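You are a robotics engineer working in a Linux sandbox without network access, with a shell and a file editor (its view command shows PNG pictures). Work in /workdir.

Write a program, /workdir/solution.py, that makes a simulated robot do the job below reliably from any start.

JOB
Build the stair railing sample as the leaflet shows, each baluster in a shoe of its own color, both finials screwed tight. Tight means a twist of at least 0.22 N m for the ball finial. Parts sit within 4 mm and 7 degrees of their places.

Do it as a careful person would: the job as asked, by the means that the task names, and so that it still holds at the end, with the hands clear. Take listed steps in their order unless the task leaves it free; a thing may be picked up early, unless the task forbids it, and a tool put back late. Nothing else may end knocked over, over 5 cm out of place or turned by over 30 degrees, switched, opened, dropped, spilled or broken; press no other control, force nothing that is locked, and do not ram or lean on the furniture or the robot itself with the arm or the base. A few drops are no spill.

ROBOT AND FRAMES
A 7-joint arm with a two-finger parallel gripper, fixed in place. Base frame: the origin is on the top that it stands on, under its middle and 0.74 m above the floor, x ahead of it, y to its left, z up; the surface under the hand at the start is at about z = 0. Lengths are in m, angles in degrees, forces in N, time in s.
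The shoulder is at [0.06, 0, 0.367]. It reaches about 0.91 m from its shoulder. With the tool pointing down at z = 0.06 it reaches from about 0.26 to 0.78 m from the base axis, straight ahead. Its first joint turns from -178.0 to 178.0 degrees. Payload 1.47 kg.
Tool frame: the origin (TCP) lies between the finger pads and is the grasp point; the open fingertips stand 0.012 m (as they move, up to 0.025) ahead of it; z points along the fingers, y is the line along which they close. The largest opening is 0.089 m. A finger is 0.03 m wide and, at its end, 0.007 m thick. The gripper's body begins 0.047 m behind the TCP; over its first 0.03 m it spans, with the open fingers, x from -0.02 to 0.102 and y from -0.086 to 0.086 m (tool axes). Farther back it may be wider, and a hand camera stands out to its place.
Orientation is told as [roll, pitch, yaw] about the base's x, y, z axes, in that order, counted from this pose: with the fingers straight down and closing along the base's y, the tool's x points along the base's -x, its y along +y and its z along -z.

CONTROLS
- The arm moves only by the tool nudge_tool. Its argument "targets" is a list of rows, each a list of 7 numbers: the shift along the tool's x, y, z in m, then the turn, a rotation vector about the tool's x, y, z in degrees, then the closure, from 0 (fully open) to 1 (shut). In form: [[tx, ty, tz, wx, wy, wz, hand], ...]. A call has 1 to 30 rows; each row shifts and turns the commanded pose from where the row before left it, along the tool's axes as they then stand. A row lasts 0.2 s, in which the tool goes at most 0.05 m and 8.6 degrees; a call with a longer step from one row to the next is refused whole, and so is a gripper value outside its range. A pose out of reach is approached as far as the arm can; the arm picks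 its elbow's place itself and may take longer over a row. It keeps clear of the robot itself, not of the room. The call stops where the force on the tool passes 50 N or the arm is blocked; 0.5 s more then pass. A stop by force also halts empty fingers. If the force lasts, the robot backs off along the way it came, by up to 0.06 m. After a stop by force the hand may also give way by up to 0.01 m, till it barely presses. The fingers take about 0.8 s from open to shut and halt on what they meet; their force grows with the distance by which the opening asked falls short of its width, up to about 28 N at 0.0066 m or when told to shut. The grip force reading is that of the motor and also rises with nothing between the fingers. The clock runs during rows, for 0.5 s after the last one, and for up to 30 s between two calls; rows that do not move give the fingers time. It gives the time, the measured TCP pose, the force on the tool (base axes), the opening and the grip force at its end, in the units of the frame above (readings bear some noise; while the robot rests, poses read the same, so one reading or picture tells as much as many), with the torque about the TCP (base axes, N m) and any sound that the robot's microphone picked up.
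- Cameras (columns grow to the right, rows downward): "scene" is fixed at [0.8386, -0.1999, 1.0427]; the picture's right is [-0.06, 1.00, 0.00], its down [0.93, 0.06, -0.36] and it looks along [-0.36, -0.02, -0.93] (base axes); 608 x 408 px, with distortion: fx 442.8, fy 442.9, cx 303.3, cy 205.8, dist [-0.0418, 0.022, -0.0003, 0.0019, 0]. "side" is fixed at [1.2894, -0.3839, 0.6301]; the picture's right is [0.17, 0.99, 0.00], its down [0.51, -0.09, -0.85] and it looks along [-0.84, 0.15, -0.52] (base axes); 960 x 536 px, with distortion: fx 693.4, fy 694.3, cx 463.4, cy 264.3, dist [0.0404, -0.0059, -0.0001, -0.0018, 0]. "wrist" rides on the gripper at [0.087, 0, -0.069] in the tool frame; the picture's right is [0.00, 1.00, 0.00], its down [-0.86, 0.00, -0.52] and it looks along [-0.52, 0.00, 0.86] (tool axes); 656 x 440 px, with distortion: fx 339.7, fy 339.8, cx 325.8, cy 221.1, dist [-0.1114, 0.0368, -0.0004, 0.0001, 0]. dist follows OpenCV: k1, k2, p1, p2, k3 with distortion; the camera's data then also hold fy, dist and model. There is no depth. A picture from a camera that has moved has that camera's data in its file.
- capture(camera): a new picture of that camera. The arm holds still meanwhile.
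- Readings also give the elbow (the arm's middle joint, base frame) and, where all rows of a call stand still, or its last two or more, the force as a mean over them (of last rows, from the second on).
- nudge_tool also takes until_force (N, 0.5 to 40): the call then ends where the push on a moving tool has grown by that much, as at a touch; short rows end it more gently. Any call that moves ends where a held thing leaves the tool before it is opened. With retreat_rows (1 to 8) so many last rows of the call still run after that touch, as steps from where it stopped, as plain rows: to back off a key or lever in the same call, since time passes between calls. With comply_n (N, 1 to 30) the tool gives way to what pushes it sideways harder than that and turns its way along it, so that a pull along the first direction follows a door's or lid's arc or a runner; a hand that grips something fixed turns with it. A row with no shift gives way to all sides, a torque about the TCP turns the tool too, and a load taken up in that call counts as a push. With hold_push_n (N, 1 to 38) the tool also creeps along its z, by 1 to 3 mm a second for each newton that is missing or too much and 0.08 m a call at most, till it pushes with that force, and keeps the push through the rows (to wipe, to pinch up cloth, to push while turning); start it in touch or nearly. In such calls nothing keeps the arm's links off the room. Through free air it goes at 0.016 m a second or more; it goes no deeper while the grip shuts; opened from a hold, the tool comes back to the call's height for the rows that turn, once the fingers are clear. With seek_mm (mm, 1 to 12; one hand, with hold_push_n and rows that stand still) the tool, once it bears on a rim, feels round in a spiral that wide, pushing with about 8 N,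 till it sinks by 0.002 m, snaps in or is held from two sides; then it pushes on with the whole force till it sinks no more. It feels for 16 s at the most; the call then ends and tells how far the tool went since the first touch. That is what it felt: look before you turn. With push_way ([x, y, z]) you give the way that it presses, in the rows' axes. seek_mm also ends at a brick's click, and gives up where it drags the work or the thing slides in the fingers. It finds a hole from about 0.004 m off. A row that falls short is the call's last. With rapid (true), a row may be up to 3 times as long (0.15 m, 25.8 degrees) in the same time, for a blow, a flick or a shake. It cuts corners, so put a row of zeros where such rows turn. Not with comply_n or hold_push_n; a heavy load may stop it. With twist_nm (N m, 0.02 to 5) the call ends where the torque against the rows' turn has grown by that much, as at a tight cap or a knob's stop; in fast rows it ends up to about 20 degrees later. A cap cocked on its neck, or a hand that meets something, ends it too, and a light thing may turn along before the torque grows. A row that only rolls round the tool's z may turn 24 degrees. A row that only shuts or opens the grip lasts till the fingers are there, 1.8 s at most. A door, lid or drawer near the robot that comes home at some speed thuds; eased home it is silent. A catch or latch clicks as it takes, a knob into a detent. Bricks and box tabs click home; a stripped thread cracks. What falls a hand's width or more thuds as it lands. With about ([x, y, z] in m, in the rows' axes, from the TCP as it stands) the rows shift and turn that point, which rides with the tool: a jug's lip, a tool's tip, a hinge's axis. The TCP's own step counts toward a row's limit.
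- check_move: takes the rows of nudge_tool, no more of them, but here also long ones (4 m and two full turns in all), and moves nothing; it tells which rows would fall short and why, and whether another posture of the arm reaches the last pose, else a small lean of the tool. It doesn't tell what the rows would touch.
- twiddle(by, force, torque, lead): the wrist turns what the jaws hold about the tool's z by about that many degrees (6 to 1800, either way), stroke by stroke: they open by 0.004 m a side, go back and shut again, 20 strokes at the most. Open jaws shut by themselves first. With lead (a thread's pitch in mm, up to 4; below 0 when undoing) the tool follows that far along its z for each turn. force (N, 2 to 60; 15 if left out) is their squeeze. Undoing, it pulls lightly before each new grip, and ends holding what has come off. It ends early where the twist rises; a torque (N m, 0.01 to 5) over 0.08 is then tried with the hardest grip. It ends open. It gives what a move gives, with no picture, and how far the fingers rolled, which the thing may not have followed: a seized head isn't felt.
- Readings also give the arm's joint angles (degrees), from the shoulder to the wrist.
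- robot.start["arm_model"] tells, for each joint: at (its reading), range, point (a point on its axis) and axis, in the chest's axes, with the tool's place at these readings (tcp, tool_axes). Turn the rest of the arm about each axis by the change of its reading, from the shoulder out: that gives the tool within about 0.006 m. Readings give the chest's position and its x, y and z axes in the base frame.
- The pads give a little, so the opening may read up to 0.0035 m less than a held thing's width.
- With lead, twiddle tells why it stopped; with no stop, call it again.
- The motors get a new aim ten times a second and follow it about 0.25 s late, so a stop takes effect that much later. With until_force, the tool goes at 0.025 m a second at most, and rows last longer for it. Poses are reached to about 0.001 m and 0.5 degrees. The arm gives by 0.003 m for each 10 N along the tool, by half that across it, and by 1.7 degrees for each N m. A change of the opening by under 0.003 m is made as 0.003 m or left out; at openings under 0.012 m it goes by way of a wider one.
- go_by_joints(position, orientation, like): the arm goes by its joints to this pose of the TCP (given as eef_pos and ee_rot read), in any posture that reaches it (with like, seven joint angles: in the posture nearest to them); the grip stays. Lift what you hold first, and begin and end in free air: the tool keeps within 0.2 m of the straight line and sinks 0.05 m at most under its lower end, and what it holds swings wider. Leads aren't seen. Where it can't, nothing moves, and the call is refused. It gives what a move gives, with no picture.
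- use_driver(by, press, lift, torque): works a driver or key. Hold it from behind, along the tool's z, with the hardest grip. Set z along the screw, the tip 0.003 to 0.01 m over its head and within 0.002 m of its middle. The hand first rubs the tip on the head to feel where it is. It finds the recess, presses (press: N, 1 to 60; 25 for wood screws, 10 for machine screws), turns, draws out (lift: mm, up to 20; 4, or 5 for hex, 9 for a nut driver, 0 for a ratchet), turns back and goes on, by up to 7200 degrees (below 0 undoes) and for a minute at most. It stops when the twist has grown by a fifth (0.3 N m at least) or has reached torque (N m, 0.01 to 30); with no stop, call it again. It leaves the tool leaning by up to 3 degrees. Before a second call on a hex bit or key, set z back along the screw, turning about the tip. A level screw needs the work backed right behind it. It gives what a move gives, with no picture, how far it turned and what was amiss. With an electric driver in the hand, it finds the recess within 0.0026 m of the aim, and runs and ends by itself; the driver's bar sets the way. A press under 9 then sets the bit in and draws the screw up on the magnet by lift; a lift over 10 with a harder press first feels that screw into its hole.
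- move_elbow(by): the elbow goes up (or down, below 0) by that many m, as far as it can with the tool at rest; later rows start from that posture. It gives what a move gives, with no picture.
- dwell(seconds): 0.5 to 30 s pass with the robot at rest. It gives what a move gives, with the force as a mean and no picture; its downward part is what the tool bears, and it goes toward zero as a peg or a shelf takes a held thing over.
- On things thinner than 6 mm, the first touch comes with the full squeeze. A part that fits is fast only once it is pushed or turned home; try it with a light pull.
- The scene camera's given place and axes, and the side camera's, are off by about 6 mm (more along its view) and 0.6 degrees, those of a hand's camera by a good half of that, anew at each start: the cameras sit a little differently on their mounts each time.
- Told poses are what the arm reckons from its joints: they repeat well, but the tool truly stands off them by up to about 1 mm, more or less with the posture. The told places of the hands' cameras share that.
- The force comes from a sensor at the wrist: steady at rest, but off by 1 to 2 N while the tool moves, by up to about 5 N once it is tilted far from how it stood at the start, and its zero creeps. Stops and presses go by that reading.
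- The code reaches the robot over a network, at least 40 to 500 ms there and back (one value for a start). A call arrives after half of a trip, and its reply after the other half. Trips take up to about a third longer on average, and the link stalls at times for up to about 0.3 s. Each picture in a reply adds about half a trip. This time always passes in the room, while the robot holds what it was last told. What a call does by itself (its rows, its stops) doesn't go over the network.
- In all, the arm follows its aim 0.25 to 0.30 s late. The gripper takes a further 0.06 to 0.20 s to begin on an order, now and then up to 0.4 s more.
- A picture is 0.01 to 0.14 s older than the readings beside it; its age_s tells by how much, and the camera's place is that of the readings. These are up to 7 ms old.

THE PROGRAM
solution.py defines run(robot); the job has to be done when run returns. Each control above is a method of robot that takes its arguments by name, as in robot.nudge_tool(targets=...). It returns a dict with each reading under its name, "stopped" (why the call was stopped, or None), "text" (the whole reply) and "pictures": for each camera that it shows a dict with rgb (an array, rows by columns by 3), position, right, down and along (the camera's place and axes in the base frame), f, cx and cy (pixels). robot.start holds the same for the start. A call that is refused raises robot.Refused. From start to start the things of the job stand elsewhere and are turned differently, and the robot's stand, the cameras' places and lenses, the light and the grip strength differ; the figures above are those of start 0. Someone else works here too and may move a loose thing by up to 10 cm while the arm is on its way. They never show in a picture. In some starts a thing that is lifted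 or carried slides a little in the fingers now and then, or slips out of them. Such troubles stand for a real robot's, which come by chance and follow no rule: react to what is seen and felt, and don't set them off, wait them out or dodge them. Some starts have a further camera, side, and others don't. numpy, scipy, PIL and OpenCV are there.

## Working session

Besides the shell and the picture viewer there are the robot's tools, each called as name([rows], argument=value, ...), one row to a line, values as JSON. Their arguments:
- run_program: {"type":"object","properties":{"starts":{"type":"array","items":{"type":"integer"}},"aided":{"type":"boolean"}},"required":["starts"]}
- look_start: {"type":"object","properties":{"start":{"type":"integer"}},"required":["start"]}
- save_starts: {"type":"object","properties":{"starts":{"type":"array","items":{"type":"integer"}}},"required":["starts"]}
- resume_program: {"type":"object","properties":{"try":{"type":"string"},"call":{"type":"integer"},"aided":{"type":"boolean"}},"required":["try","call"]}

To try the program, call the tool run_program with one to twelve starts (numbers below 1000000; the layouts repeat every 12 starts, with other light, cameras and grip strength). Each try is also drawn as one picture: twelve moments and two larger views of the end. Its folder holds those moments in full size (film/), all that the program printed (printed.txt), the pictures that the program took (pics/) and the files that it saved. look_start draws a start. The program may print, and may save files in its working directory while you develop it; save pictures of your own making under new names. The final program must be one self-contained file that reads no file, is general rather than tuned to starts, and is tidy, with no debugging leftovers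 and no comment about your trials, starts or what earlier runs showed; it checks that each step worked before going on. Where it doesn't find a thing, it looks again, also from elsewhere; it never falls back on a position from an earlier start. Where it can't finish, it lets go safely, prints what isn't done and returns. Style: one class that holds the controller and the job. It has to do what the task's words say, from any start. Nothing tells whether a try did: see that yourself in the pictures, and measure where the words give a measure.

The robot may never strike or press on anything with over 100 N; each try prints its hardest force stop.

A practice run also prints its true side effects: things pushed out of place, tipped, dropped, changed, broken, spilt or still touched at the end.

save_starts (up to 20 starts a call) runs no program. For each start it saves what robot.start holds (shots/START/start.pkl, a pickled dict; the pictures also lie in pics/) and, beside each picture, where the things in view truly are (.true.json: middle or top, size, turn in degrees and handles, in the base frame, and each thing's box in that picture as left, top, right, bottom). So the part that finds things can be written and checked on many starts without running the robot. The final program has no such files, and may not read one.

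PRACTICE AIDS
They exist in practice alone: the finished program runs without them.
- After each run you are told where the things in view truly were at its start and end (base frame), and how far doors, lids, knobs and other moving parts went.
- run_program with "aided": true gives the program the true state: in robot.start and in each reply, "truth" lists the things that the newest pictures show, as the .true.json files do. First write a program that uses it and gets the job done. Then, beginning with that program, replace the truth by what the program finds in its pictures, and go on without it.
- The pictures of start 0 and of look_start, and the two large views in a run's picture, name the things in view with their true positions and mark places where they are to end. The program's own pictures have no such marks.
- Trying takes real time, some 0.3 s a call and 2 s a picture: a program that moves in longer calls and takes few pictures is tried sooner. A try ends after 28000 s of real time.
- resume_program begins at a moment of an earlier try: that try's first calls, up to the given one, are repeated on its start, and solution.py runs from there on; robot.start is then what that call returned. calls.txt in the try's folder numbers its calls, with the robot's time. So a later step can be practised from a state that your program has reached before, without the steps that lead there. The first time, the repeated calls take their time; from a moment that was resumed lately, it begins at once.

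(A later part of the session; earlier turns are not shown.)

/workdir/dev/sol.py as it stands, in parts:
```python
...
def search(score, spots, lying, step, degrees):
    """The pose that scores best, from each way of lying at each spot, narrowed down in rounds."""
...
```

run_program(starts=[13,15,16,17,19,20,21,23], aided=true)

```text
start 13: the program ran to its end; ended at 666 s after 358 calls; force stops 0; side effects: none; picture: runs/022_start13/film.png
truly, at the start (base frame, m): black baluster shoe middle [0.529, -0.011, 0.01], turned -3.0 degrees; black twisted baluster middle [0.627, -0.449, 0.018], turned 151.0 degrees; gold baluster shoe middle [0.504, 0.044, 0.01], turned 110.0 degrees; gold knuckle baluster middle [0.672, -0.474, 0.018], turned 151.0 degrees; silver baluster shoe middle [0.198, 0.044, 0.01], turned 21.0 degrees; silver twisted baluster middle [0.718, -0.499, 0.018], turned 151.0 degrees; copper baluster shoe middle [0.649, -0.094, 0.01], turned -56.0 degrees; copper knuckle baluster middle [0.581, -0.424, 0.018], turned 151.0 degrees; oak handrail middle [0.544, -0.138, 0.014], turned 128.0 degrees; ball finial middle [0.379, 0.129, 0.018], turned 135.0 degrees; ball finial middle [0.295, -0.311, 0.018], turned -61.0 degrees; stair tread middle [0.453, -0.217, 0.098], turned 133.0 degrees
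truly, at the end (base frame, m): black baluster shoe middle [0.511, -0.278, 0.037], turned -137.0 degrees; black twisted baluster middle [0.451, -0.344, 0.029], turned -56.0 degrees; gold baluster shoe middle [0.472, -0.237, 0.037], turned 132.0 degrees; gold knuckle baluster middle [0.662, -0.436, 0.018], turned -119.0 degrees; silver baluster shoe middle [0.434, -0.196, 0.037], turned 43.0 degrees; silver twisted baluster middle [0.687, -0.391, 0.018], turned -119.0 degrees; copper baluster shoe middle [0.396, -0.155, 0.037], turned 133.0 degrees; copper knuckle baluster middle [0.611, -0.527, 0.018], turned -119.0 degrees; oak handrail middle [0.544, -0.138, 0.014], turned 128.0 degrees; ball finial middle [0.379, 0.129, 0.018], turned 135.0 degrees; ball finial middle [0.295, -0.311, 0.018], turned -61.0 degrees; stair tread middle [0.453, -0.217, 0.098], turned 133.0 degrees; railing leaflet middle [0.492, -0.655, 0.133], turned 130.0 degrees; baluster rest middle [0.649, -0.458, 0.006], turned -119.0 degrees
Trouble: the fingers did not close on the black shoe.
Trouble: there is no grip on the black bar.
Trouble: the black bar did not go into its place.
Trouble: the black bar does not show in its place.
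Trouble: there is no grip on the black bar.
Trouble: there is no grip on the black bar.
Trouble: there is no grip on the black bar.
Trouble: there is no grip on the black bar.
Trouble: there is no grip on the black bar.
Stopped: a step went wrong again and again. Not done: black bar, gold bar, silver bar, copper bar, rail, first finial, second finial

start 15: the program ran to its end; ended at 496 s after 243 calls; force stops 0; side effects: none; picture: runs/022_start15/film.png
truly, at the start (base frame, m): black baluster shoe middle [0.427, 0.128, 0.01], turned 135.0 degrees; black twisted baluster middle [0.701, -0.384, 0.018], turned 113.0 degrees; gold baluster shoe middle [0.331, 0.199, 0.01], turned 160.0 degrees; gold knuckle baluster middle [0.721, -0.432, 0.018], turned 113.0 degrees; silver baluster shoe middle [0.554, -0.025, 0.01], turned -143.0 degrees; silver twisted baluster middle [0.741, -0.48, 0.018], turned 113.0 degrees; copper baluster shoe middle [0.471, 0.044, 0.01], turned -18.0 degrees; copper knuckle baluster middle [0.681, -0.336, 0.018], turned 113.0 degrees; oak handrail middle [0.548, -0.113, 0.014], turned 138.0 degrees; ball finial middle [0.254, -0.166, 0.018], turned 19.0 degrees; ball finial middle [0.223, 0.084, 0.018], turned 95.0 degrees; square soap bottle middle [-0.03, 0.41, 0.045], turned 137.0 degrees
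truly, at the end (base frame, m): black baluster shoe middle [0.529, -0.252, 0.037], turned -133.0 degrees; black twisted baluster middle [0.735, -0.325, 0.018], turned 38.0 degrees; gold baluster shoe middle [0.489, -0.214, 0.037], turned 47.0 degrees; gold knuckle baluster middle [0.694, -0.357, 0.018], turned 38.0 degrees; silver baluster shoe middle [0.448, -0.176, 0.037], turned -133.0 degrees; silver twisted baluster middle [0.654, -0.39, 0.018], turned 39.0 degrees; copper baluster shoe middle [0.408, -0.137, 0.037], turned 137.0 degrees; copper knuckle baluster middle [0.776, -0.292, 0.018], turned 38.0 degrees; oak handrail middle [0.548, -0.113, 0.014], turned 138.0 degrees; ball finial middle [0.254, -0.166, 0.018], turned 19.0 degrees; ball finial middle [0.223, 0.084, 0.018], turned 95.0 degrees; stair tread middle [0.468, -0.195, 0.098], turned 137.0 degrees; baluster rest middle [0.714, -0.341, 0.006], turned 38.0 degrees; railing leaflet middle [0.493, -0.567, 0.133], turned 130.0 degrees
Trouble: there is no grip on the black bar.
Trouble: there is no grip on the black bar.
Trouble: there is no grip on the black bar.
Trouble: there is no grip on the black bar.
Trouble: there is no grip on the black bar.
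Trouble: there is no grip on the black bar.
Trouble: there is no grip on the black bar.
Trouble: there is no grip on the black bar.
Stopped: a step went wrong again and again. Not done: black bar, gold bar, silver bar, copper bar, rail, first finial, second finial

start 16: the program ran to its end; ended at 1115 s after 528 calls; force stops 0; side effects: none; picture: runs/022_start16/film.png
truly, at the start (base frame, m): black baluster shoe middle [0.204, 0.076, 0.01], turned -95.0 degrees; black twisted baluster middle [0.595, -0.511, 0.018], turned 104.0 degrees; gold baluster shoe middle [0.231, -0.068, 0.01], turned -166.0 degrees; gold knuckle baluster middle [0.607, -0.561, 0.018], turned 104.0 degrees; silver baluster shoe middle [0.372, -0.017, 0.01], turned 97.0 degrees; silver twisted baluster middle [0.62, -0.612, 0.018], turned 104.0 degrees; copper baluster shoe middle [0.364, 0.128, 0.01], turned -5.0 degrees; copper knuckle baluster middle [0.583, -0.46, 0.018], turned 104.0 degrees; oak handrail middle [0.581, -0.206, 0.014], turned 127.0 degrees; ball finial middle [0.248, -0.279, 0.018], turned 114.0 degrees; ball finial middle [0.187, -0.336, 0.018], turned 24.0 degrees; stair tread middle [0.4, -0.227, 0.098], turned 130.0 degrees
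truly, at the end (base frame, m): 
Trouble: the fingers did not close on the black shoe.
The railing is built.

start 17: the program ran to its end; ended at 1322 s after 648 calls; force stops 0; side effects: none; picture: runs/022_start17/film.png
truly, at the start (base frame, m): black baluster shoe middle [0.335, 0.115, 0.01], turned -101.0 degrees; black twisted baluster middle [0.584, -0.488, 0.018], turned 157.0 degrees; gold baluster shoe middle [0.162, -0.306, 0.01], turned 10.0 degrees; gold knuckle baluster middle [0.632, -0.508, 0.018], turned 157.0 degrees; silver baluster shoe middle [0.325, 0.043, 0.01], turned 8.0 degrees; silver twisted baluster middle [0.68, -0.528, 0.018], turned 157.0 degrees; copper baluster shoe middle [0.217, -0.215, 0.01], turned 141.0 degrees; copper knuckle baluster middle [0.536, -0.468, 0.018], turned 157.0 degrees; oak handrail middle [0.482, -0.121, 0.014], turned 148.0 degrees; ball finial middle [0.206, -0.014, 0.018], turned 45.0 degrees; ball finial middle [0.249, 0.135, 0.018], turned -13.0 degrees; stair tread middle [0.401, -0.255, 0.098], turned 136.0 degrees; baluster rest middle [0.608, -0.498, 0.006], turned 157.0 degrees; railing leaflet middle [0.338, -0.586, 0.133], turned 128.0 degrees
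truly, at the end (base frame, m): black baluster shoe middle [0.461, -0.314, 0.037], turned 46.0 degrees; black twisted baluster middle [0.461, -0.314, 0.088], turned -44.0 degrees; gold baluster shoe middle [0.42, -0.275, 0.037], turned 46.0 degrees; gold knuckle baluster middle [0.42, -0.275, 0.088], turned -44.0 degrees; silver baluster shoe middle [0.381, -0.236, 0.037], turned 46.0 degrees; silver twisted baluster middle [0.381, -0.236, 0.088], turned -44.0 degrees; copper baluster shoe middle [0.341, -0.196, 0.037], turned 136.0 degrees; copper knuckle baluster middle [0.341, -0.196, 0.088], turned -44.0 degrees; oak handrail middle [0.401, -0.256, 0.17], turned 136.0 degrees; ball finial middle [0.502, -0.354, 0.208], turned 124.0 degrees; ball finial middle [0.299, -0.156, 0.208], turned 79.0 degrees; stair tread middle [0.401, -0.255, 0.098], turned 136.0 degrees; railing leaflet middle [0.338, -0.586, 0.133], turned 128.0 degrees; baluster rest middle [0.608, -0.498, 0.006], turned 157.0 degrees
Trouble: there is no grip on the silver bar.
Trouble: there is no grip on the silver bar.
Trouble: there is no grip on the silver bar.
Trouble: there is no grip on the silver bar.
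Trouble: there is no grip on the silver bar.
Trouble: there is no grip on the silver bar.
Trouble: there is no grip on the silver bar.
The railing is built.

start 19: the program ran to its end; ended at 1452 s after 666 calls; force stops 0; side effects: none; picture: runs/022_start19/film.png
truly, at the start (base frame, m): black baluster shoe middle [0.24, 0.14, 0.01], turned 10.0 degrees; black twisted baluster middle [0.617, -0.476, 0.018], turned 156.0 degrees; gold baluster shoe middle [0.307, -0.035, 0.01], turned 158.0 degrees; gold knuckle baluster middle [0.664, -0.497, 0.018], turned 156.0 degrees; silver baluster shoe middle [0.406, 0.013, 0.01], turned -26.0 degrees; silver twisted baluster middle [0.712, -0.519, 0.018], turned 156.0 degrees; copper baluster shoe middle [0.175, -0.073, 0.01], turned -97.0 degrees; copper knuckle baluster middle [0.569, -0.455, 0.018], turned 156.0 degrees; oak handrail middle [0.566, -0.198, 0.014], turned -43.0 degrees; ball finial middle [0.286, 0.047, 0.018], turned 169.0 degrees; ball finial middle [0.116, -0.215, 0.018], turned 89.0 degrees; stair tread middle [0.393, -0.258, 0.098], turned 135.0 degrees; baluster rest middle [0.64, -0.487, 0.006], turned 156.0 degrees
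truly, at the end (base frame, m): black baluster shoe middle [0.45, -0.319, 0.037], turned 134.0 degrees; black twisted baluster middle [0.45, -0.319, 0.088], turned -46.0 degrees; gold baluster shoe middle [0.411, -0.279, 0.037], turned 135.0 degrees; gold knuckle baluster middle [0.411, -0.279, 0.088], turned -46.0 degrees; silver baluster shoe middle [0.372, -0.239, 0.037], turned -46.0 degrees; silver twisted baluster middle [0.372, -0.239, 0.088], turned -46.0 degrees; copper baluster shoe middle [0.332, -0.199, 0.037], turned -136.0 degrees; copper knuckle baluster middle [0.332, -0.199, 0.088], turned -46.0 degrees; oak handrail middle [0.391, -0.259, 0.17], turned 134.0 degrees; ball finial middle [0.292, -0.157, 0.208], turned -34.0 degrees; ball finial middle [0.491, -0.36, 0.208], turned -175.0 degrees; stair tread middle [0.391, -0.259, 0.098], turned 134.0 degrees
Trouble: the arm was stopped while lifting the black shoe.
Trouble: the fingers did not close on the silver shoe.
Trouble: the hand met something on its way to the rest.
Trouble: the first finial is not where it was.
The railing is built.

start 20: the program ran to its end; ended at 449 s after 248 calls; force stops 0; side effects: none; picture: runs/022_start20/film.png
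truly, at the start (base frame, m): black baluster shoe middle [0.04, 0.3, 0.01], turned -37.0 degrees; black twisted baluster middle [0.733, 0.23, 0.018], turned 176.0 degrees; gold baluster shoe middle [0.294, 0.325, 0.01], turned 67.0 degrees; gold knuckle baluster middle [0.785, 0.227, 0.018], turned 176.0 degrees; silver baluster shoe middle [0.201, 0.198, 0.01], turned 8.0 degrees; silver twisted baluster middle [0.837, 0.224, 0.018], turned 176.0 degrees; copper baluster shoe middle [0.103, 0.281, 0.01], turned -107.0 degrees; copper knuckle baluster middle [0.682, 0.234, 0.018], turned 176.0 degrees; oak handrail middle [0.517, 0.349, 0.014], turned 2.0 degrees; ball finial middle [0.151, 0.182, 0.018], turned -79.0 degrees; ball finial middle [0.38, -0.041, 0.018], turned 104.0 degrees; stair tread middle [0.446, 0.159, 0.098], turned -174.0 degrees; railing leaflet middle [0.768, -0.108, 0.133], turned -170.0 degrees
truly, at the end (base frame, m): black baluster shoe middle [0.53, 0.168, 0.037], turned 6.0 degrees; black twisted baluster middle [0.733, 0.23, 0.018], turned 176.0 degrees; gold baluster shoe middle [0.474, 0.162, 0.037], turned 6.0 degrees; gold knuckle baluster middle [0.785, 0.227, 0.018], turned 176.0 degrees; silver baluster shoe middle [0.418, 0.156, 0.037], turned 6.0 degrees; silver twisted baluster middle [0.837, 0.224, 0.018], turned 176.0 degrees; copper baluster shoe middle [0.363, 0.15, 0.037], turned -174.0 degrees; copper knuckle baluster middle [0.682, 0.234, 0.018], turned 176.0 degrees; oak handrail middle [0.517, 0.349, 0.014], turned 2.0 degrees; ball finial middle [0.151, 0.182, 0.018], turned -79.0 degrees; ball finial middle [0.38, -0.041, 0.018], turned 104.0 degrees; baluster rest middle [0.759, 0.229, 0.006], turned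 176.0 degrees; railing leaflet middle [0.768, -0.108, 0.133], turned -170.0 degrees; stair tread middle [0.446, 0.159, 0.098], turned -174.0 degrees
Trouble: the black bar is not where it was.
Trouble: the black bar is not where it was.
Trouble: the black bar is not where it was.
Trouble: the black bar is not where it was.
Trouble: the black bar is not where it was.
Trouble: the black bar is not where it was.
Trouble: the black bar is not where it was.
Trouble: the black bar is not where it was.
Stopped: a step went wrong again and again. Not done: black bar, gold bar, silver bar, copper bar, rail, first finial, second finial

start 21: the program ran to its end; ended at 593 s after 315 calls; force stops 0; side effects: none; picture: runs/022_start21/film.png
truly, at the start (base frame, m): black baluster shoe middle [0.345, -0.042, 0.01], turned 66.0 degrees; black twisted baluster middle [0.14, -0.666, 0.018], turned 92.0 degrees; gold baluster shoe middle [0.238, -0.116, 0.01], turned 42.0 degrees; gold knuckle baluster middle [0.141, -0.717, 0.018], turned 92.0 degrees; silver baluster shoe middle [0.327, -0.226, 0.01], turned 173.0 degrees; silver twisted baluster middle [0.143, -0.769, 0.018], turned 92.0 degrees; copper baluster shoe middle [0.387, -0.167, 0.01], turned -80.0 degrees; copper knuckle baluster middle [0.139, -0.614, 0.018], turned 92.0 degrees; oak handrail middle [0.401, -0.498, 0.014], turned -100.0 degrees; ball finial middle [0.041, -0.326, 0.018], turned 45.0 degrees; ball finial middle [0.18, 0.09, 0.018], turned 88.0 degrees; stair tread middle [0.19, -0.341, 0.098], turned 94.0 degrees
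truly, at the end (base frame, m): black baluster shoe middle [0.197, -0.425, 0.037], turned 94.0 degrees; black twisted baluster middle [0.099, -0.439, 0.026], turned -88.0 degrees; gold baluster shoe middle [0.193, -0.369, 0.037], turned 4.0 degrees; gold knuckle baluster middle [0.141, -0.717, 0.018], turned 92.0 degrees; silver baluster shoe middle [0.188, -0.313, 0.037], turned 4.0 degrees; silver twisted baluster middle [0.143, -0.769, 0.018], turned 92.0 degrees; copper baluster shoe middle [0.185, -0.258, 0.037], turned 4.0 degrees; copper knuckle baluster middle [0.139, -0.614, 0.018], turned 92.0 degrees; oak handrail middle [0.401, -0.498, 0.014], turned -100.0 degrees; ball finial middle [0.041, -0.326, 0.018], turned 45.0 degrees; ball finial middle [0.18, 0.09, 0.018], turned 88.0 degrees; railing leaflet middle [-0.086, -0.663, 0.133], turned 95.0 degrees; stair tread middle [0.19, -0.341, 0.098], turned 94.0 degrees; baluster rest middle [0.141, -0.691, 0.006], turned 92.0 degrees
Trouble: the arm was stopped while lifting the black shoe.
Trouble: the arm was stopped while lifting the black shoe.
Trouble: the black bar does not show in its place.
Trouble: there is no grip on the black bar.
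Trouble: there is no grip on the black bar.
Trouble: there is no grip on the black bar.
Trouble: there is no grip on the black bar.
Trouble: there is no grip on the black bar.
Trouble: there is no grip on the black bar.
Trouble: there is no grip on the black bar.
Stopped: a step went wrong again and again. Not done: black bar, gold bar, silver bar, copper bar, rail, first finial, second finial

start 23: the program ran to its end; ended at 701 s after 403 calls; force stops 0; side effects: none; picture: runs/022_start23/film.png
truly, at the start (base frame, m): black baluster shoe middle [-0.006, 0.261, 0.01], turned 25.0 degrees; black twisted baluster middle [0.744, 0.272, 0.018], turned 150.0 degrees; gold baluster shoe middle [0.207, 0.129, 0.01], turned 117.0 degrees; gold knuckle baluster middle [0.789, 0.246, 0.018], turned 150.0 degrees; silver baluster shoe middle [0.373, 0.411, 0.01], turned 59.0 degrees; silver twisted baluster middle [0.834, 0.221, 0.018], turned 150.0 degrees; copper baluster shoe middle [0.182, 0.297, 0.01], turned -117.0 degrees; copper knuckle baluster middle [0.699, 0.298, 0.018], turned 150.0 degrees; oak handrail middle [0.386, 0.349, 0.014], turned -175.0 degrees; ball finial middle [0.089, 0.373, 0.018], turned 151.0 degrees; ball finial middle [0.197, 0.229, 0.018], turned -105.0 degrees
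truly, at the end (base frame, m): black baluster shoe middle [0.52, 0.212, 0.037], turned 95.0 degrees; black twisted baluster middle [0.52, 0.212, 0.088], turned -175.0 degrees; gold baluster shoe middle [0.464, 0.208, 0.037], turned -85.0 degrees; gold knuckle baluster middle [0.464, 0.207, 0.088], turned -175.0 degrees; silver baluster shoe middle [0.408, 0.203, 0.037], turned 5.0 degrees; silver twisted baluster middle [0.426, 0.111, 0.026], turned -162.0 degrees; copper baluster shoe middle [0.353, 0.197, 0.037], turned -175.0 degrees; copper knuckle baluster middle [0.774, 0.296, 0.018], turned 91.0 degrees; oak handrail middle [0.386, 0.349, 0.014], turned -175.0 degrees; ball finial middle [0.089, 0.373, 0.018], turned 151.0 degrees; ball finial middle [0.197, 0.229, 0.018], turned -105.0 degrees; stair tread middle [0.436, 0.205, 0.098], turned -175.0 degrees; railing leaflet middle [0.686, -0.076, 0.133], turned -177.0 degrees; baluster rest middle [0.775, 0.218, 0.006], turned 91.0 degrees
Trouble: the arm was stopped while lifting the black shoe.
Trouble: the arm was stopped while lifting the silver shoe.
Trouble: the silver bar did not go into its place.
Trouble: the silver bar does not show in its place.
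Trouble: there is no grip on the silver bar.
Trouble: there is no grip on the silver bar.
Trouble: there is no grip on the silver bar.
Trouble: there is no grip on the silver bar.
Trouble: there is no grip on the silver bar.
Trouble: there is no grip on the silver bar.
Stopped: a step went wrong again and again. Not done: silver bar, copper bar, rail, first finial, second finial
```

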